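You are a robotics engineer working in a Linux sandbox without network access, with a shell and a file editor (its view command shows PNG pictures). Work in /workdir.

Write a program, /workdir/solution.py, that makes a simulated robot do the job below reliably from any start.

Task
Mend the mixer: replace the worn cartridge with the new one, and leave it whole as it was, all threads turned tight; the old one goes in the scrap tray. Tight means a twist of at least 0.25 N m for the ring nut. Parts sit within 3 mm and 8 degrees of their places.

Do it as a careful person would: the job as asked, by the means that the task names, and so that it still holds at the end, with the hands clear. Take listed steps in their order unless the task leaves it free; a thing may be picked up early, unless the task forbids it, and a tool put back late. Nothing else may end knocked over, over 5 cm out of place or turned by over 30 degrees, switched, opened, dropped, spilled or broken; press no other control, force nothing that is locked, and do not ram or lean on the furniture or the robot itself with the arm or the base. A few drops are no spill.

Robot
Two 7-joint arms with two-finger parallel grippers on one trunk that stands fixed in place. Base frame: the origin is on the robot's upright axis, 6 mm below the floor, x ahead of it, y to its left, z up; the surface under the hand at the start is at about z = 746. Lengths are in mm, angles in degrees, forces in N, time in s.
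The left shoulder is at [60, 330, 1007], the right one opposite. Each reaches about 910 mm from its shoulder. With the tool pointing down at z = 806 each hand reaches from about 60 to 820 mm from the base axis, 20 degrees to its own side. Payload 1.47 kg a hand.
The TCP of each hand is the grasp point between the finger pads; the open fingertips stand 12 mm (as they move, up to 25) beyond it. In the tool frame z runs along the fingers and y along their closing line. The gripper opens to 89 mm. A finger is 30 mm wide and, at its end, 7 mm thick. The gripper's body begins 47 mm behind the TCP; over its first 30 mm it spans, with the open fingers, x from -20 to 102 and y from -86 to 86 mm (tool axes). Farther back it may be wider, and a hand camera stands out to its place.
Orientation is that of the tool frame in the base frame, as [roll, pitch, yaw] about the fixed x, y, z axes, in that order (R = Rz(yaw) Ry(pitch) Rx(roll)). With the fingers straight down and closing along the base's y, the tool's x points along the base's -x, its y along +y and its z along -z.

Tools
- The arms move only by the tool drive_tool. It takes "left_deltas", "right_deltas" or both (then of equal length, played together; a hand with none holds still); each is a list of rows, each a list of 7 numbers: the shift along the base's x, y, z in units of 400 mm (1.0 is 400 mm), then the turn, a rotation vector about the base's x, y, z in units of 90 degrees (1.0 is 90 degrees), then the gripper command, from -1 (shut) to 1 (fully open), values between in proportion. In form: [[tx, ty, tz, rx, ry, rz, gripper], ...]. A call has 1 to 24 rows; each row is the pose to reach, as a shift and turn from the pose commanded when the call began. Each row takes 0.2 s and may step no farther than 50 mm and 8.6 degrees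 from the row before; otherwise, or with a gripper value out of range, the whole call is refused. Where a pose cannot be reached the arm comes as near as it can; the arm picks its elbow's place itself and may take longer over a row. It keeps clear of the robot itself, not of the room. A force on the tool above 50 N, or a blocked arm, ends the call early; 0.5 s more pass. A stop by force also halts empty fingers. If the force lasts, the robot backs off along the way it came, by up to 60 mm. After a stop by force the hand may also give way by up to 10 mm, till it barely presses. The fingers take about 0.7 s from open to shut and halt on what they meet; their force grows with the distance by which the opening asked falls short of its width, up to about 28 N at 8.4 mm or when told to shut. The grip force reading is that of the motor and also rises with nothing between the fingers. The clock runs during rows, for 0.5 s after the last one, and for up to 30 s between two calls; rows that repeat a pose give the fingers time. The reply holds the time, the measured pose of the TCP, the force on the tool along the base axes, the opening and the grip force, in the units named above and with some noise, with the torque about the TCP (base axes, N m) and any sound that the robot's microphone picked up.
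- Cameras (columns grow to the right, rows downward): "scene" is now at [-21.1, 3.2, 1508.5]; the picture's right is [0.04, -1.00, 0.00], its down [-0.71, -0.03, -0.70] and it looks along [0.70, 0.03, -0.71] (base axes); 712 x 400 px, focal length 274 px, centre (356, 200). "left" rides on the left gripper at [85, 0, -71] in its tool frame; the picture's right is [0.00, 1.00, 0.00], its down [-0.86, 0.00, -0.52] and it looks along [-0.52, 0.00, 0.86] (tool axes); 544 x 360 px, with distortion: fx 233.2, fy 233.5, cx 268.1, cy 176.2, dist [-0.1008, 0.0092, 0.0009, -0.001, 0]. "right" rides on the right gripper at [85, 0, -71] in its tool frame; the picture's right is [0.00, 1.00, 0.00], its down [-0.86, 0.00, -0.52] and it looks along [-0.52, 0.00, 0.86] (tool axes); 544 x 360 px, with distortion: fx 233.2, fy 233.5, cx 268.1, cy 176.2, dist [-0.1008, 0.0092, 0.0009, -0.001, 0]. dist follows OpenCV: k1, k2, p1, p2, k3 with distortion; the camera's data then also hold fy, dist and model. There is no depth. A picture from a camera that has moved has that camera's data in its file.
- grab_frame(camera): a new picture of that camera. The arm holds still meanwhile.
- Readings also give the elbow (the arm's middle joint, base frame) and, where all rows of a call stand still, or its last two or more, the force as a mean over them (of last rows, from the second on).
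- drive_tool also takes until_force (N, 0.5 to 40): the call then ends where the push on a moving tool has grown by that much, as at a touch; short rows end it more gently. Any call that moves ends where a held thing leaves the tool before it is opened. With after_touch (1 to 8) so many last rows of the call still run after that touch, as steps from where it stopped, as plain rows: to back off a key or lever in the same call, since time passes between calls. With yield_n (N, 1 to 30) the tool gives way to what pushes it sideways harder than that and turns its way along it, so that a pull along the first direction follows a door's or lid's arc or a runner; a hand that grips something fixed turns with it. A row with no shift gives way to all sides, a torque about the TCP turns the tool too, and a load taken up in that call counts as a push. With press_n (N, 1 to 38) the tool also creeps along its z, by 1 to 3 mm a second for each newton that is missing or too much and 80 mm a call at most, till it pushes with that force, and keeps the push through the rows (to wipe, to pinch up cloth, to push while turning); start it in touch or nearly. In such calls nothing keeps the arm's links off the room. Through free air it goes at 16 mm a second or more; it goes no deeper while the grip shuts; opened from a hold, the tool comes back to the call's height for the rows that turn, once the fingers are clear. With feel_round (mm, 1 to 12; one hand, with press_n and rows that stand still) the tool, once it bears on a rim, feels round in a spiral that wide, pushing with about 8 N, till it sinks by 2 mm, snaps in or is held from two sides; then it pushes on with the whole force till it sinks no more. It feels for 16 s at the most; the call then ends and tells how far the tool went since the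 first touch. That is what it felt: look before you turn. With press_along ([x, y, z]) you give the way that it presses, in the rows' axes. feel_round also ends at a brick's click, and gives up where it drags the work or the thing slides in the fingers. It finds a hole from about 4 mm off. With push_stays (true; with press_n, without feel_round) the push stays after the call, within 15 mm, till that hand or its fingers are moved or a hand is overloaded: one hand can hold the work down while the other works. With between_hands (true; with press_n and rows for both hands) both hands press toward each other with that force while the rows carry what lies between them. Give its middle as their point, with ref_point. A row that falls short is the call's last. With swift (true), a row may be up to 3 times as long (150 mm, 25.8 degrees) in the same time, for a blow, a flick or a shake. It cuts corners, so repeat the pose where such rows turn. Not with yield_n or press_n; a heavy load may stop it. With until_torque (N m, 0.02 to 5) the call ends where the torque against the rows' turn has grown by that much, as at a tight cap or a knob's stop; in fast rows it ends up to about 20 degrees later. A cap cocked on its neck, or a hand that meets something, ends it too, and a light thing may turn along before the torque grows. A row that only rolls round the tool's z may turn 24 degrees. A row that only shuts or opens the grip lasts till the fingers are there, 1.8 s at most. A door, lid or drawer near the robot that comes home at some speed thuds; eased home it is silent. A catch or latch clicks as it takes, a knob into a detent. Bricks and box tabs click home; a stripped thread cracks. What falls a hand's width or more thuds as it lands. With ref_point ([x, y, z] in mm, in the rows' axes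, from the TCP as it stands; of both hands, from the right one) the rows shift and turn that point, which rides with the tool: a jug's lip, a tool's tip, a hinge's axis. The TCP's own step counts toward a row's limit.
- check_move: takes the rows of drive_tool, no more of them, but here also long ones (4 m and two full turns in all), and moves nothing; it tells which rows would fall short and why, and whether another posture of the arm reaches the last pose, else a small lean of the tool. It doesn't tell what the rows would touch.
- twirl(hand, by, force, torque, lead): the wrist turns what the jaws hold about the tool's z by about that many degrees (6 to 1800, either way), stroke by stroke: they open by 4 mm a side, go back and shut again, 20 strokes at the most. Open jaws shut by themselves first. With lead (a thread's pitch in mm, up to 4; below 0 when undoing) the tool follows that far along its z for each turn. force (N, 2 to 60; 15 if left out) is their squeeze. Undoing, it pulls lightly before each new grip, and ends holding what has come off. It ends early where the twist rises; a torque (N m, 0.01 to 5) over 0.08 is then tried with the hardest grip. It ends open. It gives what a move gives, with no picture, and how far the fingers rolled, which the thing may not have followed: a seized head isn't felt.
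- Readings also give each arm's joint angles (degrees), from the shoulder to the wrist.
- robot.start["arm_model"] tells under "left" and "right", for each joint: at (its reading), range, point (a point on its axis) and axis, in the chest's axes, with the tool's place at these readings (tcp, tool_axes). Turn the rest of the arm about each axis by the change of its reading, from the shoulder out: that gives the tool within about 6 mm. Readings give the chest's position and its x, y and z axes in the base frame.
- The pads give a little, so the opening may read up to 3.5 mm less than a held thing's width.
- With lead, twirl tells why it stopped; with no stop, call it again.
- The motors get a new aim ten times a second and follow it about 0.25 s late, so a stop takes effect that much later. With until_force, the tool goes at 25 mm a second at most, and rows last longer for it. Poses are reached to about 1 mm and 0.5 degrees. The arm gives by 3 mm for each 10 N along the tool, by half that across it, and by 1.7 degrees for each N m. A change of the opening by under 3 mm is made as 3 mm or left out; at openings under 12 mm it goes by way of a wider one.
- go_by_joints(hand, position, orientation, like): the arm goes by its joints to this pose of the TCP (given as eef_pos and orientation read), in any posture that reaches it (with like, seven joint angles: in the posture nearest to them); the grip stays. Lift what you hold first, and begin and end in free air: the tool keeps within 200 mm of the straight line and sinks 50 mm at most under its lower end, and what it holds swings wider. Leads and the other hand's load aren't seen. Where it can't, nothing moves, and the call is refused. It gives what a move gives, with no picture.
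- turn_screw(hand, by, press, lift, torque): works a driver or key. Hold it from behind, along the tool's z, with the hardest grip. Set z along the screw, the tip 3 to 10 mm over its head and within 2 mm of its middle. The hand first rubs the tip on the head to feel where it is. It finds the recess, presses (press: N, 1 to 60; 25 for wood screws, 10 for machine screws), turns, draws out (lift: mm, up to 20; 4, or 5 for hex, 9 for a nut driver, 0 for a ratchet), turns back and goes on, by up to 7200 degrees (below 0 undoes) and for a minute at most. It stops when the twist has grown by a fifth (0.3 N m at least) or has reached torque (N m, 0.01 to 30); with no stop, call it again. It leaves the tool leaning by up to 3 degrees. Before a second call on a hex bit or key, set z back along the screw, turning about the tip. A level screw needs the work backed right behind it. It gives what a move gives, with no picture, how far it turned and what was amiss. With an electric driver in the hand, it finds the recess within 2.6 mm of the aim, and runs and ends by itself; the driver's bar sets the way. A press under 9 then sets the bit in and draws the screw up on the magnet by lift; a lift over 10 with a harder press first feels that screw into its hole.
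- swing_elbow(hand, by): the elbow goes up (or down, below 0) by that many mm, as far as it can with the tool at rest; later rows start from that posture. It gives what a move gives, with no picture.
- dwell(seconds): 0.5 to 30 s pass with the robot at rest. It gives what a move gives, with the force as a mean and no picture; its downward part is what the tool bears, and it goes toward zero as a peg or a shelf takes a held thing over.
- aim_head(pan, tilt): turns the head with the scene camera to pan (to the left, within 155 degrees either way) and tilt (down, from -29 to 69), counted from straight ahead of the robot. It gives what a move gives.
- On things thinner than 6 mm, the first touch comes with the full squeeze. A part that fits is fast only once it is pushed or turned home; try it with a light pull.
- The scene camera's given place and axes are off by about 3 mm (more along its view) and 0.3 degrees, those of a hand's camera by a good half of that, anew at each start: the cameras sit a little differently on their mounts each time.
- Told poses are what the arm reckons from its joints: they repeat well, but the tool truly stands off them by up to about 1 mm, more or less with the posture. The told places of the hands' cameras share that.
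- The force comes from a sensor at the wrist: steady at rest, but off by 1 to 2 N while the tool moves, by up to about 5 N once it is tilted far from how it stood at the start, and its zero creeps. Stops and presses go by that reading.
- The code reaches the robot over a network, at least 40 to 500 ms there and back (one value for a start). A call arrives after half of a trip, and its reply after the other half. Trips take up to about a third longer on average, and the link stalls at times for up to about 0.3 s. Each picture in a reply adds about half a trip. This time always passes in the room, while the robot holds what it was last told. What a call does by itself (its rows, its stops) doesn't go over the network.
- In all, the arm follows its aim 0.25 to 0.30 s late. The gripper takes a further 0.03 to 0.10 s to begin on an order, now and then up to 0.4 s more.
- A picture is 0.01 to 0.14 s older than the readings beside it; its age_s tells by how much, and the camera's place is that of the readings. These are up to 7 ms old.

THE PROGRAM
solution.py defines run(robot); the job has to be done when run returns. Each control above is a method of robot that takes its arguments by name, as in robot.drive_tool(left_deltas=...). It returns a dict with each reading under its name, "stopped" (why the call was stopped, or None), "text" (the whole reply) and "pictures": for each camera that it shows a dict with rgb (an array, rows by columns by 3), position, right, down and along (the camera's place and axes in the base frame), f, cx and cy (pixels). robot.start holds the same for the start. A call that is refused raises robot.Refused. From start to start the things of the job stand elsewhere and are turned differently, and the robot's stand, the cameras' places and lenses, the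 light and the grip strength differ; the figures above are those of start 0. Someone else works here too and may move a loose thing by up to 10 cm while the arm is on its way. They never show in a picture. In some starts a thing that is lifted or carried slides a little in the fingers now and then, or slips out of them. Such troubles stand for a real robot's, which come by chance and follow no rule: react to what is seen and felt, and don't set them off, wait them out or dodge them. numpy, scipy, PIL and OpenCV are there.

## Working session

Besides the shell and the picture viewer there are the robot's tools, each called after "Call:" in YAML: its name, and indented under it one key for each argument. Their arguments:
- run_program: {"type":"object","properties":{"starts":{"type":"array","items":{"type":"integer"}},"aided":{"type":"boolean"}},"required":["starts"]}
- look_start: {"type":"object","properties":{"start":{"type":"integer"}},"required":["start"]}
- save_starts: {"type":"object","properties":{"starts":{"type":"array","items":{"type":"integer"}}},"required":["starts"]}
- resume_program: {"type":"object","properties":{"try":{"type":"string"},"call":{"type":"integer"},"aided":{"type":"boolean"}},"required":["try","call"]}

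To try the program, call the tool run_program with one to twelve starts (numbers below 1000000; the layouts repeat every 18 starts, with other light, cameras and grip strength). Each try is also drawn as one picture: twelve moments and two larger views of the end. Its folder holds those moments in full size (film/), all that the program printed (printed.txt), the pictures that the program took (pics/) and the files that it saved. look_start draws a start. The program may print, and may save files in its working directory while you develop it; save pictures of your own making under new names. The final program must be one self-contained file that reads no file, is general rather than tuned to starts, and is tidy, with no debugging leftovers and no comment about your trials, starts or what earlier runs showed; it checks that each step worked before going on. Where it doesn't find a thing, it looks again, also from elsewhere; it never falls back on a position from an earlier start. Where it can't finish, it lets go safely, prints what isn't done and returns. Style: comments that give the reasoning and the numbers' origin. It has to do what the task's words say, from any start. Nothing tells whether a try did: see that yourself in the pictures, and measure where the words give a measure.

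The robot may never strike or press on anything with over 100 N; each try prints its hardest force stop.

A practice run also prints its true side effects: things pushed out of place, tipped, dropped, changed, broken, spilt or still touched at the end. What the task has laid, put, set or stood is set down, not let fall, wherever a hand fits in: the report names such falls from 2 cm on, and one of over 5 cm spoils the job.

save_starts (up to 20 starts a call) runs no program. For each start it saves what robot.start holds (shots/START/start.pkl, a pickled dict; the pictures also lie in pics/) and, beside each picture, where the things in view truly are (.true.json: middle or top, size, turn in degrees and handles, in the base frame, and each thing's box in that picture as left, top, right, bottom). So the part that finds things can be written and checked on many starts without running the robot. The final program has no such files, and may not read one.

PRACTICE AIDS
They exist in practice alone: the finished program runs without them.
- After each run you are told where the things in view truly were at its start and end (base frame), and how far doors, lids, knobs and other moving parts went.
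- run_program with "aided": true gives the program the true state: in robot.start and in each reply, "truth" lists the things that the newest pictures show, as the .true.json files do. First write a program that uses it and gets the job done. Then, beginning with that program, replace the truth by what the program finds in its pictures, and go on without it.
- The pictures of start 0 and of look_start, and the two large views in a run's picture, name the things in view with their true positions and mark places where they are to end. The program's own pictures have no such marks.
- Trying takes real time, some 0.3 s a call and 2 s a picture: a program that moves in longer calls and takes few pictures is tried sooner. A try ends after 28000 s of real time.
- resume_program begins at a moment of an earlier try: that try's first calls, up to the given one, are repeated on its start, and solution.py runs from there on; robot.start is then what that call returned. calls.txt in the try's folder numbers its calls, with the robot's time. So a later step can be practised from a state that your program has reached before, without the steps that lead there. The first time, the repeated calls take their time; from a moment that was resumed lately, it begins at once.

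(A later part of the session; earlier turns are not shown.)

```bash
cd /workdir; ls; ls src dev; wc -l src/*.py; cat dev/build.sh
```

```text
__pycache__
data
dev
old
pics
runs
shots
solution.py
src
start0
dev:
aided1.py
base.py
brief.py
build.sh
cfg.py
collect.py
collect2.py
cover.py
cover2.py
cover3.py
data.py
drops.py
drops2.py
e1.py
ed.py
exp1.py
fail0.pkl
fail1.pkl
flip.py
geo.py
hooks.py
keep.sh
lg.sh
lib.py
mkresume.py
models.py
mont.py
raw.py
reg.py
regcmp.py
resume.py
slides.py
story.sh
t1.py
t10.py
t11.py
t12.py
t13.py
t14.py
t15.py
t16.py
t17.py
t18.py
t19.py
t2.py
t20.py
t21.py
t22.py
t23.py
t3.py
t30.py
t31.py
t32.py
t33.py
t34.py
t35.py
t36.py
t37.py
t38.py
t39.py
t4.py
t5.py
t6.py
t7.py
t8.py
t9.py
weak.py

src:
00_geometry.py
20_view.py
30_things.py
40_hand.py
50_bench.py
60_plan.py
70_job.py
  139 src/00_geometry.py
  253 src/20_view.py
  344 src/30_things.py
  211 src/40_hand.py
  220 src/50_bench.py
  151 src/60_plan.py
  390 src/70_job.py
 1708 total
cd /workdir
if [ "$1" = final ]; then cat src/*.py > solution.py; else cat src/*.py dev/hooks.py $@ > solution.py; fi
python3 -m py_compile solution.py && mkdir -p old/builds && cat src/*.py > old/builds/$(date +%d_%H%M%S).py; wc -l solution.py
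```

```bash
cd /workdir; cat src/70_job.py
```

```text
# ------------------------------------------------------------------------------------------------------------- the job

PITCH = 1.5           # of the ring nut's thread
HARDEST = 37          # just over the 35 N that a push fit may take
SEATED = 2.5          # how far over its place a part may be seen; the task allows 3 mm


class Job(Planner):
    """Moves the parts between tap, table and tray."""

    def __init__(self, robot):
        super().__init__(robot)
        self.todo = ['finding the things, and so the whole repair']

    def mend(self):
        scale, views = self.survey()
        lever, dome, ring, nut, worn, new = parts = make_parts(scale)
        for part in parts:
            part.home = raised(self.tap.pose, part.seat)
        for part in (lever, dome, ring, nut, worn):
            part.pose = part.home
            self.table.enter(part)
        for thing in (self.tray, new):
            sightings = self.sightings(thing, views, self.table.top())
            thing.pose = next((pose for pose, match in sightings if match > FOUND), None)
            if thing.pose is None:
                self.find(thing)
            self.table.enter(thing)

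        steps = [(part, 'table') for part in (lever, dome, ring, nut)] + [(worn, 'tray')]
        steps += [(part, 'tap') for part in (new, nut, ring, dome, lever)]
        self.todo = [f'{part.name} to the {goal}' for part, goal in steps]
        for part, goal in steps:
            self.bring(part, goal)
            del self.todo[0]

        self.todo = ['making sure that the worn cartridge is still in the tray']
        view = self.look_at(worn)
        for thing in (self.tray, worn):
            self.follow(thing, view)
        if not self.tray.holds(worn):
            self.bring(worn, 'tray')

    def bring(self, part, goal):
        """Keeps at it: a fallen part may need four moves, and may fall again. To park it, any place will do."""
        self.forget_misses()
        for _ in range(20):
            try:
                if self.advance(part, goal):
                    return
            except Lost:
                self.find(part)
            except Unreachable:
                continue
            if goal == 'table' and not self.holder(part) and not self.on_tap(part.pose):
                return
        raise Trouble(f'the {part.name} does not get to the {goal}')

    def advance(self, part, goal):
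        """Takes the part to its goal if one grip serves at both ends. True once it has been seen to be there."""
        if isinstance(part, StopRing) and part.strayed and not self.on_tap(part.pose):
            self.inspect(part)
        move = self.plan(part, self.targets(part, goal), goal == 'tap')
        if not move:
            if goal == 'tray' and not self.holder(part) and self.tray.holds(part):
                return True
        elif not self.take(part, move):
            return False
        elif goal != 'tap':
            return self.set_down(part, move.hand, move.target, goal == 'tray')
        elif self.slide_on(part, move.hand):
            return self.fasten(part, move.hand)
        self.rearrange(part)
        return False

    def rearrange(self, part):
        """Makes a part easier to take, by the first of these that can be done: standing it where both hands reach,
        passing it from hand to hand to turn it over, moving it as it lies to where one of those is easiest, taking a
        neighbour away, and pushing it into the open. If none can, the grips that have failed get another go."""
        def onward(pose):
            move = self.plan(part, upright, pose=pose) or self.plan_passing(part, pose)
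            return move.cost if move else 500

        upright, held = self.shared_places(part, part.home), self.holder(part)
        move = self.plan(part, upright)
        passing = None if move or held else self.plan_passing(part, part.pose)
        if not move and not passing:
            places = self.shared_places(part, turn(180 * X) @ inv(part.grip) if held else part.pose)
            move = self.plan(part, [(cost + onward(pose), pose) for cost, pose in places])
        if move:
            if self.take(part, move):
                self.set_down(part, move.hand, move.target)
        elif passing:
            if self.take(part, passing):
                self.hand_over(part, passing.hand)
        elif held:
            raise Trouble(f'there is no place to set the {part.name} down')
        elif not (self.make_room(part) or self.push_out(part) or self.forget_misses()):
            raise Trouble(f'no hand can get at the {part.name}')

    def take(self, part, move):
        if not move.hand.load:
            tool, way = part.pose @ move.grip, self.take_off if self.on_tap(part.pose) else self.pick_up
            if not way(part, move.hand, move.grip):
                move.hand.misses.append(tool)
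        return move.hand.load is part

    def grasp(self, part, hand):
        """Shuts the fingers; their opening tells whether they have the part by its wall (the pads give a little)."""
        hand.idle_force = hand.force
        hand.open_to(0)
        if not part.width - 2.5 < hand.width < 2 * part.radius + 3.5:
            hand.open_to(part.span)
            return False
        held = inv(hand.pose) @ part.pose                                  # the pads push it to the middle
        part.grip, hand.load = inv(frame(-held[1, 3] * Y) @ held), part
        return True

    def regard(self, part, view):
        """Finds how the part sits in the fingers now: it may have slid as far as the pads reach, and tipped or spun by
        20 degrees. The grip as it was is kept unless another matches clearly better. False if nothing matches."""
        pose, (ahead, across, along) = view.tool @ inv(part.grip), view.tool[:3, :3].T
        middle = moved(pose, (part.band + 5) * UP)
        keyed = len(part.headings) > 1 and tilt_of(part.grip) > 100        # from the foot, fingers may hide its spin
        shifts = np.array([a * ahead + b * along for a in range(-10, 11) for b in range(-12, 25)])
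        guesses = []
        for tip, spin in itertools.product(range(-20, 21, 5), range(-18, 19, 3) if keyed else [0]):
            turned = turn(tip * across, middle) @ pose @ turn(spin * UP)
            scores = part.shape.scores(turned, [view], shifts)
            guesses.append((scores.max(), frame(shifts[scores.argmax()]) @ turned))
        guesses.sort(key=lambda guess: -guess[0])
        few = [slide(ahead), slide(0.3 * across)] + ([swing(4 * pose[:3, 2], middle)] if keyed else [])
        kept, match = part.shape.fit(pose, [view], few, (2, 1.5, 1.5))
        slid, better = max((part.shape.fit(guess, [view], few + [slide(2 * along), swing(4 * across, middle)])
                            for _, guess in guesses[:4]), key=lambda find: find[1])
        part.grip = inv(slid if better > match + 0.08 else kept) @ view.tool
        return max(match, better) > LIKELY

    # At the table

    def pick_up(self, part, hand, grip):
        """It is looked at from 25 mm above and again between the fingers, since someone may move it at any time.
        The two pictures together also give its height. If it is off by more than the fingers' room, the caller plans
        anew."""
        planned = part.pose
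        rise = part.heights().max() + 25 - moved(planned @ grip, gripper_points(round(part.span)))[:, 2].min()
        self.travel(hand, hand.within_reach(raised(planned @ grip, rise)), part.span)
        views = [hand.look()]
        known = self.check(part, views[0], LIKELY)
        if known and alike(part.pose, planned, 6, 10):
            planned = part.pose
            clear = hand.settle(hand.within_reach(raised(planned @ grip, rise - 15)), 1.0) and not hand.sink(rise - 18)
            views.append(hand.look())
            known = clear and self.check(part, views[1])
            part.pose = part.fit(part.pose, views, [slide(UP)])[0]
            if known and alike(part.pose, planned, 4, 10):
                known = hand.settle(part.pose @ grip) and self.grasp(part, hand) and hand.pull(LIGHT)
        if not known:
            if hand.load:                                                  # the fingers have shut on something fixed
                hand.release()
            self.find(part)
        elif hand.load:
            self.draw_out(part, hand)
        return hand.load is part

    def draw_out(self, part, hand):
        """A part that reaches under the spout would catch on it, so it is drawn out level, 10 mm at a time."""
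        for _ in range(8):
            points = moved(hand.pose @ inv(part.grip), part.shape.points)
            under = points[cdist(points[:, :2], hand.spout[:, :2]).min(1) < 4]
            if not len(under):
                break
            way = at(place_of(hand.pose) - under.mean(0), 0)
            if not hand.drive(hand.line(hand.pose, frame(10 * way / norm(way)) @ hand.pose, 4), until_force=LIGHT):
                break

    def set_down(self, part, hand, target, in_tray=False):
        """Lowers the part till it bears, lets go and looks that it stands there."""
        rise = 9 + SLIDE + (TRAY_RIM if in_tray else 0)
        self.travel(hand, raised(target @ part.grip, rise))
        view = hand.look()
        seen = self.regard(part, view)
        if in_tray and not self.follow(self.tray, view):
            return False
        if self.effort(hand, target @ part.grip, [part.span], self.reliefs(part)) == math.inf:
            return False                                                   # it has slid so far that the plan is void
        self.travel(hand, raised(target @ part.grip, rise))
        touched = hand.sink(rise, 10)
        pose = hand.pose @ inv(part.grip)
        if seen and (not touched or pose[2, 3] > target[2, 3] + 6):
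            if not in_tray:                                                # this is not the bare table after all
                self.table.known[self.table.index(moved(pose, part.shape.points))] = 0
            return False
        part.pose = frame(at(place_of(pose), target[2, 3]), target[:3, :3])
        hand.release()
        hand.go(raised(hand.pose, 30))
        view = hand.look()
        self.follow(part, view)
        if in_tray:
            self.follow(self.tray, view)
        return not in_tray or self.tray.holds(part)

    def inspect(self, ring):
        """Sees whether a ring that had to be looked for has turned over. If it is not lying flat, or the camera has no
        room there, it is first laid on a free place."""
        for _ in range(5):
            peek = min(self.peeks(ring), key=lambda peek: peek.cost, default=None)
            if not peek or self.holder(ring) or 8 < tilt_of(ring.pose) < 172:
                self.rearrange(ring)
                continue
            _, hand, tool = peek
            self.travel(hand, raised(tool, 50), WIDE)
            if self.follow(ring, hand.look()) and not hand.sink(50) and ring.read_face(hand.look()):
                break
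            hand.misses.append(tool)
        ring.strayed = False

    def hand_over(self, part, giver):
        """The hands meet in front of the chest with their fingers crossed, the part's top toward the taker."""
        def come(hand, pose):
            """The last joint is set with the tool upright, where its angle is known; then the tool swings out."""
            self.travel(hand, plumb(pose))
            hand.go(pose)

        taker = next(hand for hand in self.hands if hand is not giver)
        meeting = frame((430, 0, self.table.level + 190)) @ turn(90 * giver.sign * X)
        tools = [meeting @ turn(spin * UP) @ part.grip for spin in range(0, 360, 10)]
        come(giver, min(tools, key=lambda tool: tool[2, 2] - 0.05 * tool[2, 0]))   # fingers down, or else camera up
        grips = part.second_grips(part.grip) if self.regard(part, giver.look()) else []
        pose = giver.pose @ inv(part.grip)
        tool = max((pose @ grip for grip in grips), key=lambda tool: tool[0, 0], default=None)
        if grips and tilt_of(tool) > 80:                                   # pointing up, its wrist would meet the table
            come(taker, tool @ frame(-150 * UP))
            taker.open_to(part.span + 6)
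            taker.settle(tool @ frame(-(part.tall + 10) * UP), 1.0)
            ways = [slide(2 * axis) for axis in (X, Y, UP)]                # the two arms' errors add up
            seen, match = part.shape.fit(pose, [taker.look()], ways, (8, 6, *REACHES))
            part.pose = seen if match > FOUND else pose
            poses = taker.line(taker.pose, part.pose @ inv(pose) @ tool, 4)
            if taker.drive(poses, until_force=TOUCH + 2) and self.grasp(part, taker):
                giver.release()
            empty = taker if giver.load else giver
            empty.go(empty.pose @ frame(-60 * UP), step=10)
            empty.go(frame(110 * empty.sign * Y) @ empty.pose)
        for hand in sorted(self.hands, key=lambda hand: hand.load is part):
            hand.go(plumb(hand.pose))

    def make_room(self, part):
        """Parks a neighbour elsewhere; False if none can be taken."""
        for other in self.neighbours(part):
            if other is not self.tray and not self.tray.holds(other) and self.plan(other, self.targets(other, 'table')):
                self.bring(other, 'table')
                return True
        return False

    def push_out(self, part):
        """Slides a part that no grip can get at; False if no push can either.
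        8 N move any of them, and stop the push if it is wedged."""
        push = min(self.pushes(part), key=lambda push: push.cost, default=None)
        if not push:
            return False
        _, hand, start, end = push
        hand.misses.append(start)
        self.travel(hand, raised(start, 60), 0)
        if not hand.sink(60):
            hand.drive(hand.line(hand.pose, end, 3), until_force=8)
        hand.go(frame(place_of(hand.pose) + 0.1 * (place_of(start) - place_of(end)), start[:3, :3]))
        hand.go(raised(hand.pose, 60))
        self.find(part)
        return True

    # At the tap

    def take_off(self, part, hand, grip):
        """The open fingers come down by feel from 8 mm over the stem. The part is lifted straight till it is clear."""
        top = max(thing.heights().max() for thing in self.tap_things())
        tool, rise = part.pose @ grip, top + 8 - part.pose[2, 3] - part.band
        self.travel(hand, raised(tool, rise), part.span)
        hand.settle(raised(tool, rise), 1.0)
        if hand.sink(rise - 2) or not hand.settle(tool) or not self.grasp(part, hand):
            self.find(part)
            return False
        threaded = part.fixing == 'thread' and part.pose[2, 3] < part.home[2, 3] + part.laid
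        if not (self.unscrew(part, hand) if threaded else hand.pull_hard(HARDEST)):
            hand.release()
            raise Trouble(f'the {part.name} does not come off')
        hand.go(hand.within_reach(raised(hand.pose, (self.hover(part) @ part.grip)[2, 3] - hand.pose[2, 3])), step=7)
        return True

    def unscrew(self, nut, hand):
        """True once a light pull lifts the nut. That comes first, since one that has fallen back lies loose and doesn't
        turn. The thread is about four turns long; a call may run out of strokes before that."""
        for _ in range(5):
            if hand.pull(LIGHT):
                return True
            hand.load = None                                               # the fingers open between strokes
            hand.twirl(by=-1440, force=30, lead=-PITCH)
            hand.load = nut
            hand.open_to(0)
        return False

    def slide_on(self, part, hand):
        """Lowers the part onto the tap, feeling round for the opening if it bears on a rim.
        False if it needs a new grip: it has slid too far in the fingers, or doesn't go on at the third go."""
        hover = self.hover(part)
        for _ in range(3):
            self.travel(hand, hand.within_reach(raised(hover @ part.grip, SLIDE)))
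            seen = self.regard(part, hand.look())
            if not seen or hand.spare_reach(hover @ part.grip) < 3 or not part.leaves_foot_free(part.grip):
                break
            hand.settle(hover @ part.grip)
            hand.idle_force, hand.told = hand.force, ''
            hand.sink(part.gap(hand) - part.laid, part.laid + 4)
            if part.gap(hand) > part.laid:
                hand.drive([hand.pose] * 4, press_n=6, feel_round=3, press_along=[0, 0, -1])
                hand.sink(part.gap(hand) - part.laid, part.laid + 4)
            if part.gap(hand) < part.laid and (part.fixing != 'lug' or self.push_in(part, hand)):
                return True
            hand.pull_hard(25)
        return False

    def push_in(self, cartridge, hand):
        """Pushes against the seal's drag, with less than the 22 N at which the pads slide (two of them, 28 N, friction
        0.4). If the lug stands on the collar, 12 mm short of home, it is twisted to and fro till it finds its slot."""
        hand.strain(-1, 15, lambda gone, load: False)
        for twist in (7, -14, 24, -34):
            if cartridge.gap(hand) < 6:
                break
            poses = [turn(angle * UP, place_of(cartridge.home)) @ hand.pose for angle in np.linspace(0, twist, 24)]
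            hand.drive(poses, press_n=9, press_along=[0, 0, -1])
        return cartridge.gap(hand) < SEATED

    def fasten(self, part, hand):
        """Lets go of a part that has slid on and makes it fast. True if it is, and is seen to sit at its height."""
        part.pose = raised(part.home, max(part.gap(hand), 0))
        hand.release()
        way = {'thread': self.tighten, 'snap': self.press_home}.get(part.fixing)
        fast = not way or way(part, hand)
        return self.seated(part, hand) and fast

    def tighten(self, nut, hand):
        """0.38 N m lies well over the 0.25 asked for, and under the 0.48 at which the pads slip (22 N at the nut's
        radius). Should a weak grip not give that, a little less will do."""
        hand.settle(raised(nut.pose, -PITCH) @ nut.grip_from(heading_of(inv(nut.pose) @ hand.pose), 0, nut.band))
        for torque in (0.38, 0.38, 0.33, 0.29):
            hand.twirl(by=1440, force=20, lead=PITCH, torque=torque)
            if 'torque asked for' in hand.told:
                return True
        return False

    def press_home(self, part, hand):
        """The pads would slide on its wall, so the fingertips press on its top till it is heard to snap.
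        A lean of 3 degrees gives the arm 13 mm more reach up there."""
        hand.go(hand.within_reach(raised(hand.pose, part.tall + 6)))
        hand.open_to(part.pressed_at)
        tool = tool_pose(place_of(part.pose), heading_of(hand.pose), 3)
        hand.settle(raised(tool, part.tall + 5) @ frame(-tip_reach(part.pressed_at) * UP), 0.8)
        hand.idle_force = hand.force
        hand.sink(0, 15)
        snapped = hand.strain(-1, HARDEST, lambda gone, load: 'snap' in hand.told)
        hand.go(hand.within_reach(raised(hand.pose, 8)))
        return snapped

    def seated(self, part, hand):
        """Looks how high the part sits on the tap, since it may have slid in the fingers after it was last seen."""
        hand.open_to(part.span)
        rises = np.arange(-3, 20, 0.25)
        rise = rises[np.argmax(part.shape.scores(part.home, [hand.look()], np.outer(rises, UP)))]
        part.pose = part.home if rise <= SEATED else raised(part.home, rise)
        return rise <= SEATED

    def withdraw(self):
        """Sets down what is still held and takes both hands away."""
        for hand in self.hands:
            with contextlib.suppress(Trouble, Lost, self.robot.Refused):
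                if hand.load:
                    self.rearrange(hand.load)
            with contextlib.suppress(Trouble, self.robot.Refused):
                hand.load = None
                hand.open_to(max(hand.opening, hand.width + 15))
                self.retire(hand)


def run(robot):
    job = Job(robot)
    try:
        job.mend()
    except (Trouble, robot.Refused) as trouble:
        print(f'Stopped: {trouble}. Not done: {"; ".join(job.todo)}.')
    job.withdraw()
```

```bash
cd /workdir; cat src/00_geometry.py src/20_view.py
```

```text
"""Replaces the worn cartridge of a mixer tap.

Lever, dome, stop ring and ring nut come off and are parked on the table, the worn cartridge goes into the scrap
tray, the new one into the tap, and the four parts go back. Every thing is found by laying its outline over the hand
cameras' pictures: on the table before it is gripped, in the fingers before it is put anywhere, and once more after
it is let go. A part that has fallen or been moved is looked for, stood up if need be, and taken again.

Lengths are in mm, angles in degrees, forces in N; poses are 4 x 4 matrices.
"""
import collections
import contextlib
import itertools
import math
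from functools import cache, cached_property

import cv2
import numpy as np
from numpy.linalg import inv, norm
from scipy.linalg import expm
from scipy.spatial.distance import cdist
from scipy.spatial.transform import Rotation

X, Y, UP = np.eye(3)
SIDES = (-1, 1)


class Trouble(Exception):
    """A step failed and the program knows no way on."""


class Unreachable(Trouble):
    """An arm doesn't get to a pose; another one may do."""


class Lost(Exception):
    """The carried part has left the fingers."""


# ------------------------------------------------------------------------------------------------------------ geometry

def wrap(angle):
    return (angle + 180.0) % 360.0 - 180.0


def excess(values, low, high):
    return np.abs(values - np.clip(values, low, high))


def bearing(vector):
    return math.degrees(math.atan2(vector[1], vector[0]))


def at(xy, z):
    return np.array([xy[0], xy[1], z], float)


def frame(place=(0, 0, 0), axes=np.eye(3)):
    pose = np.eye(4)
    pose[:3, :3], pose[:3, 3] = axes, place
    return pose


def turn(rotvec, about=(0, 0, 0)):
    axes = Rotation.from_rotvec(rotvec, degrees=True).as_matrix()
    return frame(about - axes @ about, axes)


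def rotvec_of(pose):
    return Rotation.from_matrix(pose[:3, :3]).as_rotvec(degrees=True)


def swing_between(start, end):
    """The least turn that takes one direction into another."""
    return Rotation.align_vectors([end], [start])[0].as_rotvec(degrees=True)


def place_of(pose):
    return pose[:3, 3].copy()


def heading_of(pose):
    return bearing(pose[:3, 0])


def tilt_of(pose):
    """0 for a part that stands upright, 180 for a tool that points straight down."""
    return math.degrees(math.acos(np.clip(pose[2, 2], -1, 1)))


def lies(pose):
    return 45 < tilt_of(pose) < 135


def raised(pose, by):
    return frame(by * UP) @ pose


def moved(pose, points):
    return np.asarray(points, float) @ pose[:3, :3].T + pose[:3, 3]


def apart(a, b):
    """Level distance between two poses."""
    return norm(a[:2, 3] - b[:2, 3])


def alike(a, b, mm, degrees):
    return apart(a, b) < mm and norm(rotvec_of(a @ inv(b))) < degrees


def standing(place, heading=0.0):
    return frame(place) @ turn(heading * UP)


def tool_pose(place, heading, lean=0.0):
    """Fingers down with the camera's side toward `heading`; `lean` tips the camera's side up."""
    return standing(place, heading) @ turn(-lean * Y) @ turn(180 * X)


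def plumb(tool):
    """The same tool pose, swung till the fingers point straight down."""
    return turn(swing_between(tool[:3, 2], -UP), place_of(tool)) @ tool


# The ways in which a fit may change a pose, each scaled to how far off the pose is likely to be.

def slide(by):
    return frame(by) - np.eye(4)


def swing(rotvec, about):
    cross = np.cross(np.eye(3), np.radians(rotvec))
    return frame(-cross @ about, np.eye(3) + cross) - np.eye(4)


def grow(share, about):
    return frame(-share * about, (1 + share) * np.eye(3)) - np.eye(4)


# ------------------------------------------------------------------------------------------------------------ pictures

def tip_reach(opening):
    """How far the fingertips stand beyond the TCP. They swing on 55 mm links, which gives the told 12 to 25 mm."""
    return math.sqrt(55.0 ** 2 - ((opening - 18.0) / 2) ** 2) - 30.1


def disc(across):
    return cv2.getStructuringElement(cv2.MORPH_ELLIPSE, (across, across))


def camera_pose(picture):
    return frame(picture['position'], np.column_stack([picture[axis] for axis in ('right', 'down', 'along')]))


class View:
    """A hand camera's picture, with the tool's pose, the camera's place on the tool, the fingers' opening and, once it
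    is known, the spout's outline. Light, colour cast and grain differ between pictures, so hues and edges are judged
    against the picture itself."""

    def __init__(self, picture, tool, mount, opening, spout=None):
        self.rgb, self.tool, self.opening, self.spout = picture['rgb'], tool, opening, spout
        self.camera = tool @ mount
        self.eye = place_of(self.camera)
        self.focal = np.array([picture['f'], picture.get('fy', picture['f'])])
        self.centre = np.array([picture['cx'], picture['cy']])
        self.dist = picture.get('dist', np.zeros(5))
        self.rows, self.columns = self.rgb.shape[:2]

    def project(self, points):
        """OpenCV's lens model, capped well outside the picture, where its polynomial would fold back."""
        local = moved(inv(self.camera), points)
        x, y = np.moveaxis(local[..., :2] / np.maximum(local[..., 2:], 1.0), -1, 0)
        k1, k2, p1, p2, k3 = self.dist
        r2 = np.minimum(x * x + y * y, 4.0)
        radial = 1 + r2 * (k1 + r2 * (k2 + r2 * k3)) + 2 * (p1 * y + p2 * x)
        return np.stack([x * radial + p2 * r2, y * radial + p1 * r2], -1) * self.focal + self.centre

    def index(self, points):
        """Row and column at which points show; what falls outside the picture lands on its border."""
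        pixels = np.rint(np.clip(self.project(points), 0, [self.columns - 1, self.rows - 1])).astype(int)
        return pixels[..., 1], pixels[..., 0]

    @cached_property
    def cover(self):
        """0 where the room shows, 1 on the fingers and their links (their corners in the tool's axes, with 1 to 3 mm
        to spare), 2 on the border and on the gripper's body, which fills the lowest 36 rows."""
        cover = np.zeros((self.rows, self.columns), np.uint8)
        half, tip = self.opening / 2, tip_reach(self.opening)
        corners = [(17, half + 10, tip + 1), (17, half - 2, tip + 1), (-16, half - 2, tip), (-16, half - 2, -70),
                   (0, 64 + half / 2, -70), (16, 64 + half / 2, -55), (16, half + 22, tip - 44)]
        for side in SIDES:
            cv2.fillPoly(cover, [np.int32(self.project(moved(self.tool, np.multiply(corners, [1, side, 1]))))], 1)
        cover[-36:] = cover[:3] = cover[:, :3] = cover[:, -3:] = 2
        return cover

    @cached_property
    def eaves(self):
        """For each pixel, the height under which the spout hides what lies there."""
        eaves = np.zeros((self.rows, self.columns), np.float32)
        if self.spout is not None:
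            cv2.fillConvexPoly(eaves, cv2.convexHull(np.int32(self.project(self.spout))), self.spout[:, 2].min())
        return eaves

    def shows(self, points):
        """Which points gripper and spout leave in sight. The camera sits midway: no finger hides what lies between."""
        between, pixels = np.abs(moved(inv(self.tool), points)[..., 1]) < self.opening / 2 - 0.5, self.index(points)
        return (self.cover[pixels] <= between) & (points[..., 2] > self.eaves[pixels])

    @cached_property
    def hues(self):
        """Log red/green and log blue/green, less the camera's colour cast as the fingers show it. They are nearly grey,
        with 6 % more red and 6 % less blue."""
        tones = np.log(cv2.GaussianBlur(self.rgb.astype(np.float32), (0, 0), 1.0) + 4)
        hues = tones[..., ::2] - tones[..., 1:2]
        return hues - np.median(hues[self.cover == 1], axis=0) + np.float32([0.06, -0.06])

    @cached_property
    def slopes(self):
        """The colour gradient's products xx, xy, yy, in units of the picture's grain (most of it is bare table)."""
        smooth = cv2.GaussianBlur(self.rgb.astype(np.float32), (0, 0), 0.8)
        light = cv2.GaussianBlur(smooth, (0, 0), 6) + 25                   # so that edges in the shade count too
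        dx, dy = (cv2.Scharr(smooth, cv2.CV_32F, *order) / light for order in ((1, 0), (0, 1)))
        slopes = np.dstack([(dx * dx).sum(2), (dx * dy).sum(2), (dy * dy).sum(2)])
        return slopes / max(np.percentile(slopes[::3, ::3, 0] + slopes[::3, ::3, 2], 40), 0.02)

    @cached_property
    def bare(self):
        """Where the bare table shows: the largest patch that has the commonest hue and no edges (slopes under about
        three times the grain). Glare may wash out half of that hue."""
        calm = (cv2.GaussianBlur(self.slopes[..., 0] + self.slopes[..., 2], (0, 0), 1.2) < 8) & (self.cover == 0)
        wood = np.median(self.hues[calm], axis=0)
        wooden = norm(cv2.GaussianBlur(self.hues, (0, 0), 1.5) - wood, axis=2) < 0.12 + 0.55 * norm(wood)
        patches = cv2.morphologyEx(np.uint8(calm & wooden), cv2.MORPH_OPEN, np.ones((5, 5)))
        labels = cv2.connectedComponents(patches, connectivity=4)[1]
        return labels == 1 + np.argmax(np.bincount(labels.ravel(), minlength=2)[1:])

    def steepness(self, pixels, normals):
        """How strong an edge runs across each normal, for a row of pixels per normal."""
        xx, xy, yy = np.moveaxis(cv2.remap(self.slopes, np.float32(pixels), None, cv2.INTER_CUBIC), -1, 0)
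        nx, ny = normals[:, :1], normals[:, 1:]
        across = xx * nx * nx + 2 * xy * nx * ny + yy * ny * ny
        return np.sqrt(np.maximum(across - 2 * (xx + yy - across), 0))

    @cached_property
    def edge_maps(self):
        """For each of 12 directions, near 1 within a pixel or two of a thin edge that runs that way (give or take
        20 degrees). An edge counts from 2 to 3.5 times the grain on, and in full at 6 times."""
        xx, xy, yy = np.moveaxis(self.slopes, -1, 0)
        angle, size = np.arctan2(2 * xy, xx - yy) / 2, np.sqrt(np.hypot(2 * xy, xx - yy))
        dx, dy = np.int16(20 * size * np.cos(angle)), np.int16(20 * size * np.sin(angle))
        worth = (cv2.Canny(dx, dy, 20 * 2, 20 * 3.5, L2gradient=True) > 0) * np.minimum(size / 6, 1)
        maps = [worth * np.clip(4 * np.cos(2 * (angle - k * math.pi / 12)) - 2.6, 0, 1) for k in range(12)]
        return np.array([cv2.GaussianBlur(cv2.dilate(m, np.ones((3, 3))), (0, 0), 0.8) for m in maps], np.float16)


REACHES = (4, 3, 2, 2, 1.5)        # how many pixels to either side a fit looks for an edge, round by round


class Shape:
    """A thing's form about the middle of its foot: a turned profile (radius, height; from the foot outward, up and
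    inward again), blocks along its x (from x, to x, half width, bottom, top, rise toward the far end) and lines."""

    SPACING = 2.5                                    # between the outline's points: 2 to 6 pixels
    RAY = np.cumsum(np.linspace(0.8, 4.5, 45))       # steps along a line of sight, out to the tap's size

    def __init__(self, profile=(), blocks=(), lines=(), scale=1.0):
        self.profile = scale * np.array(profile, float).reshape(-1, 2)
        self.blocks = scale * np.array(blocks, float).reshape(-1, 6)
        lines = list(scale * np.array(lines, float))
        for x0, x1, half, z0, z1, rise in self.blocks:
            corners = np.array([(x, y, z + up) for x, up in ((x0, 0), (x1, rise))
                                for y in (-half, half) for z in (z0, z1)])
            lines += [corners[[k, k + bit]] for k in range(8) for bit in (1, 2, 4) if not k & bit]
        self.creases = [self.line(*ends) for ends in lines]
        self.bends = []                                                    # gentle ones, which show only as contour
        for before, corner, after in zip(np.roll(self.profile, 1, 0), self.profile, np.roll(self.profile, -1, 0)):
            if abs(wrap(bearing(after - corner) - bearing(corner - before))) < 40:
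                self.bends.append((self.rim(*corner), corner - before, after - corner))
            elif corner[0] > 0:
                self.creases.append(self.rim(*corner))
        self.points = np.vstack(self.creases + [rim for rim, _, _ in self.bends])[:, :3]
        self.section = np.zeros((800, 400), np.uint8)                      # the profile's area, 5 cells to the mm
        if len(self.profile):
            cv2.fillPoly(self.section, [np.int32(np.rint(5 * self.profile + [0, 1]))], 1)
            self.section = cv2.erode(self.section, np.ones((5, 5)))        # lest a wall hide its own contour

    def line(self, start, end):
        """Points along a line, each followed by its tangent."""
        count = max(1, round(norm(end - start) / self.SPACING))
        shares = (np.arange(count)[:, None] + 0.5) / count
        return np.hstack([start + shares * (end - start), np.tile((end - start) / norm(end - start), (count, 1))])

    def rim(self, radius, height):
        """Points round a circle, each followed by its tangent."""
        angles = np.linspace(0, 2 * math.pi, 4 * math.ceil(math.pi / 2 * radius / self.SPACING), endpoint=False)
        cos, sin = np.cos(angles), np.sin(angles)
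        return np.column_stack([radius * cos, radius * sin, 0 * cos + height, -sin, cos, 0 * cos])

    def contains(self, points):
        x, y, z = np.moveaxis(points, -1, 0)
        row, column = np.clip(5 * z + 1.5, 0, 799), np.clip(5 * np.hypot(x, y) + 0.5, 0, 399)
        inside = self.section[row.astype(int), column.astype(int)] > 0
        for x0, x1, half, z0, z1, rise in self.blocks:
            level = z - rise * (x - x0) / (x1 - x0)
            inside |= np.min([x - x0, x1 - x, half - np.abs(y), level - z0, z1 - level], axis=0) > 0.15
        return inside

    def outline(self, pose, view):
        """The creases and the round walls' contours that the view can see: points and their normals in the picture."""
        eye = moved(inv(pose), view.eye)
        pieces = list(self.creases)
        for rim, *walls in self.bends:                                     # a contour where just one wall faces the eye
            sight = eye - rim[:, :3]
            outward = (sight[:, :2] * rim[:, :2]).sum(1) / norm(rim[0, :2])
            faces = [dz * outward > dr * sight[:, 2] for dr, dz in walls]
            pieces.append(rim[faces[0] != faces[1]])
        for (r0, z0), (r1, z1) in zip(self.profile, self.profile[1:]):     # the two lines where the sight grazes a wall
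            cos = (r0 + (r1 - r0) * (eye[2] - z0) / (z1 - z0)) / max(norm(eye[:2]), 1e-6) if z1 > z0 else math.inf
            if abs(cos) < 1:
                for angle in math.atan2(eye[1], eye[0]) + math.acos(cos) * np.array(SIDES):
                    way = np.array([math.cos(angle), math.sin(angle)])
                    pieces.append(self.line(at(r0 * way, z0), at(r1 * way, z1)))
        points, tangents = np.hsplit(np.vstack(pieces), 2)
        sights = (eye - points) / norm(eye - points, axis=1, keepdims=True)
        hidden = self.contains(points[:, None] + self.RAY[:, None] * sights[:, None]).any(1)
        seen = ~hidden & view.shows(moved(pose, points))
        points, ahead = moved(pose, points[seen]), moved(pose, points[seen] + tangents[seen])
        along = view.project(ahead) - view.project(points)
        return points, along[:, ::-1] * [1, -1] / (norm(along, axis=1, keepdims=True) + 1e-9)

    def scores(self, pose, views, shifts):
        """For each shift of the pose, the outline's points on the pictures' edges, less the 30 % that clutter gives."""
        scores = np.zeros(len(shifts))
        for view in views:
            points, normals = self.outline(pose, view)
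            ways = np.rint(np.arctan2(normals[:, 1], normals[:, 0]) * 12 / math.pi).astype(int) % 12
            scores += view.edge_maps[(ways, *view.index(points + shifts[:, None]))].sum(1, float) - 0.3 * len(points)
        return scores

    def score(self, pose, views):
        """Unlike a match, this doesn't grow when a pose hides a faint piece of the outline behind a finger."""
        return self.scores(pose, views, np.zeros((1, 3)))[0]

    def misfits(self, pose, view, freedoms, reach):
        """A row for each point of the outline: how much it counts, how many pixels off the best edge within reach is,
        how sure that edge is (0 to 1), and by how many pixels each freedom moves the point toward it.
        The circles of a lying part may show edge-on and pile up on one line, which then counts only once."""
        points, normals = self.outline(pose, view)
        if not len(points):
            return np.zeros((0, 3 + len(freedoms)))
        offsets, pixels, counts = np.arange(-reach, reach + 0.01, 0.125), view.project(points), np.ones(len(points))
        if lies(pose):
            spacing = self.SPACING * view.focal[0] / norm(points.mean(0) - view.eye)
            counts /= np.maximum(1 - cdist(pixels, pixels) / spacing, 0).sum(1)
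        steep = view.steepness(pixels[:, None] + offsets[:, None] * normals[:, None], normals)
        peaks = (steep[:, 1:-1] >= steep[:, :-2]) & (steep[:, 1:-1] > steep[:, 2:])
        worth = peaks * np.maximum(steep[:, 1:-1] - 1.5, 0)
        best = np.argmax(np.sqrt(worth) * np.exp(-(offsets[1:-1] / reach) ** 2), axis=1)
        nudged = np.array([view.project(points + 0.01 * moved(way, points)) for way in freedoms])
        return np.column_stack([counts, offsets[1:-1][best], np.minimum(worth[np.arange(len(best)), best] / 3, 1),
                                100 * ((nudged - pixels) * normals).sum(2).T])

    def fit(self, pose, views, freedoms, reaches=REACHES):
        """Draws the outline onto the nearest edges, by least squares in which far edges count for little.
        Gives the pose and its match: the share of the outline that has an edge within a pixel."""
        freedoms, amounts, start = np.array(freedoms), np.zeros(len(freedoms)), pose
        for reach in reaches:
            rows = np.vstack([self.misfits(pose, view, freedoms, reach) for view in views])
            (counts, gaps, weights), rates = rows[:, :3].T, rows[:, 3:]
            step = np.zeros(len(freedoms))
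            for _ in range(5):
                trust = weights / (1 + ((gaps - rates @ step) / (0.3 * reach)) ** 2)
                step = np.linalg.solve(rates.T * trust @ rates + np.eye(len(step)), rates.T @ (trust * gaps) - amounts)
            amounts += step
            pose = expm(np.tensordot(amounts, freedoms, 1)) @ start
        return pose, float(counts @ (weights * (np.abs(gaps - rates @ step) < 1)) / (counts.sum() + 5))


# The contour of the fully open fingers (30 mm wide, 7 mm thick, 89 mm apart) as their camera sees it, in tool axes.
FINGERS = Shape(lines=[np.multiply(ends, [1, side, 1]) for side in SIDES for ends in (
    ((11, 44.4, 10.4), (-11, 44.4, 10.4)), ((-14.1, 44.4, 5), (-14.1, 44.4, -28)),
    ((15, 46.5, 10.5), (15, 51, 10.5)), ((15, 52, 8), (15, 52, -3)))])


def true_mount(view):
    """The camera sits some mm off its told place on the tool, and the parts have about 1 mm of play.
    The open fingers in its picture show where it is. None if they don't match well."""
    view.cover = np.zeros_like(view.cover)
    seen, match = FINGERS.fit(view.tool, [view], [slide(6 * axis) for axis in (X, Y, UP)], (12, 9, 6, 4, 3, 2, 2))
    return inv(seen) @ view.camera if match > 0.7 else None
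```

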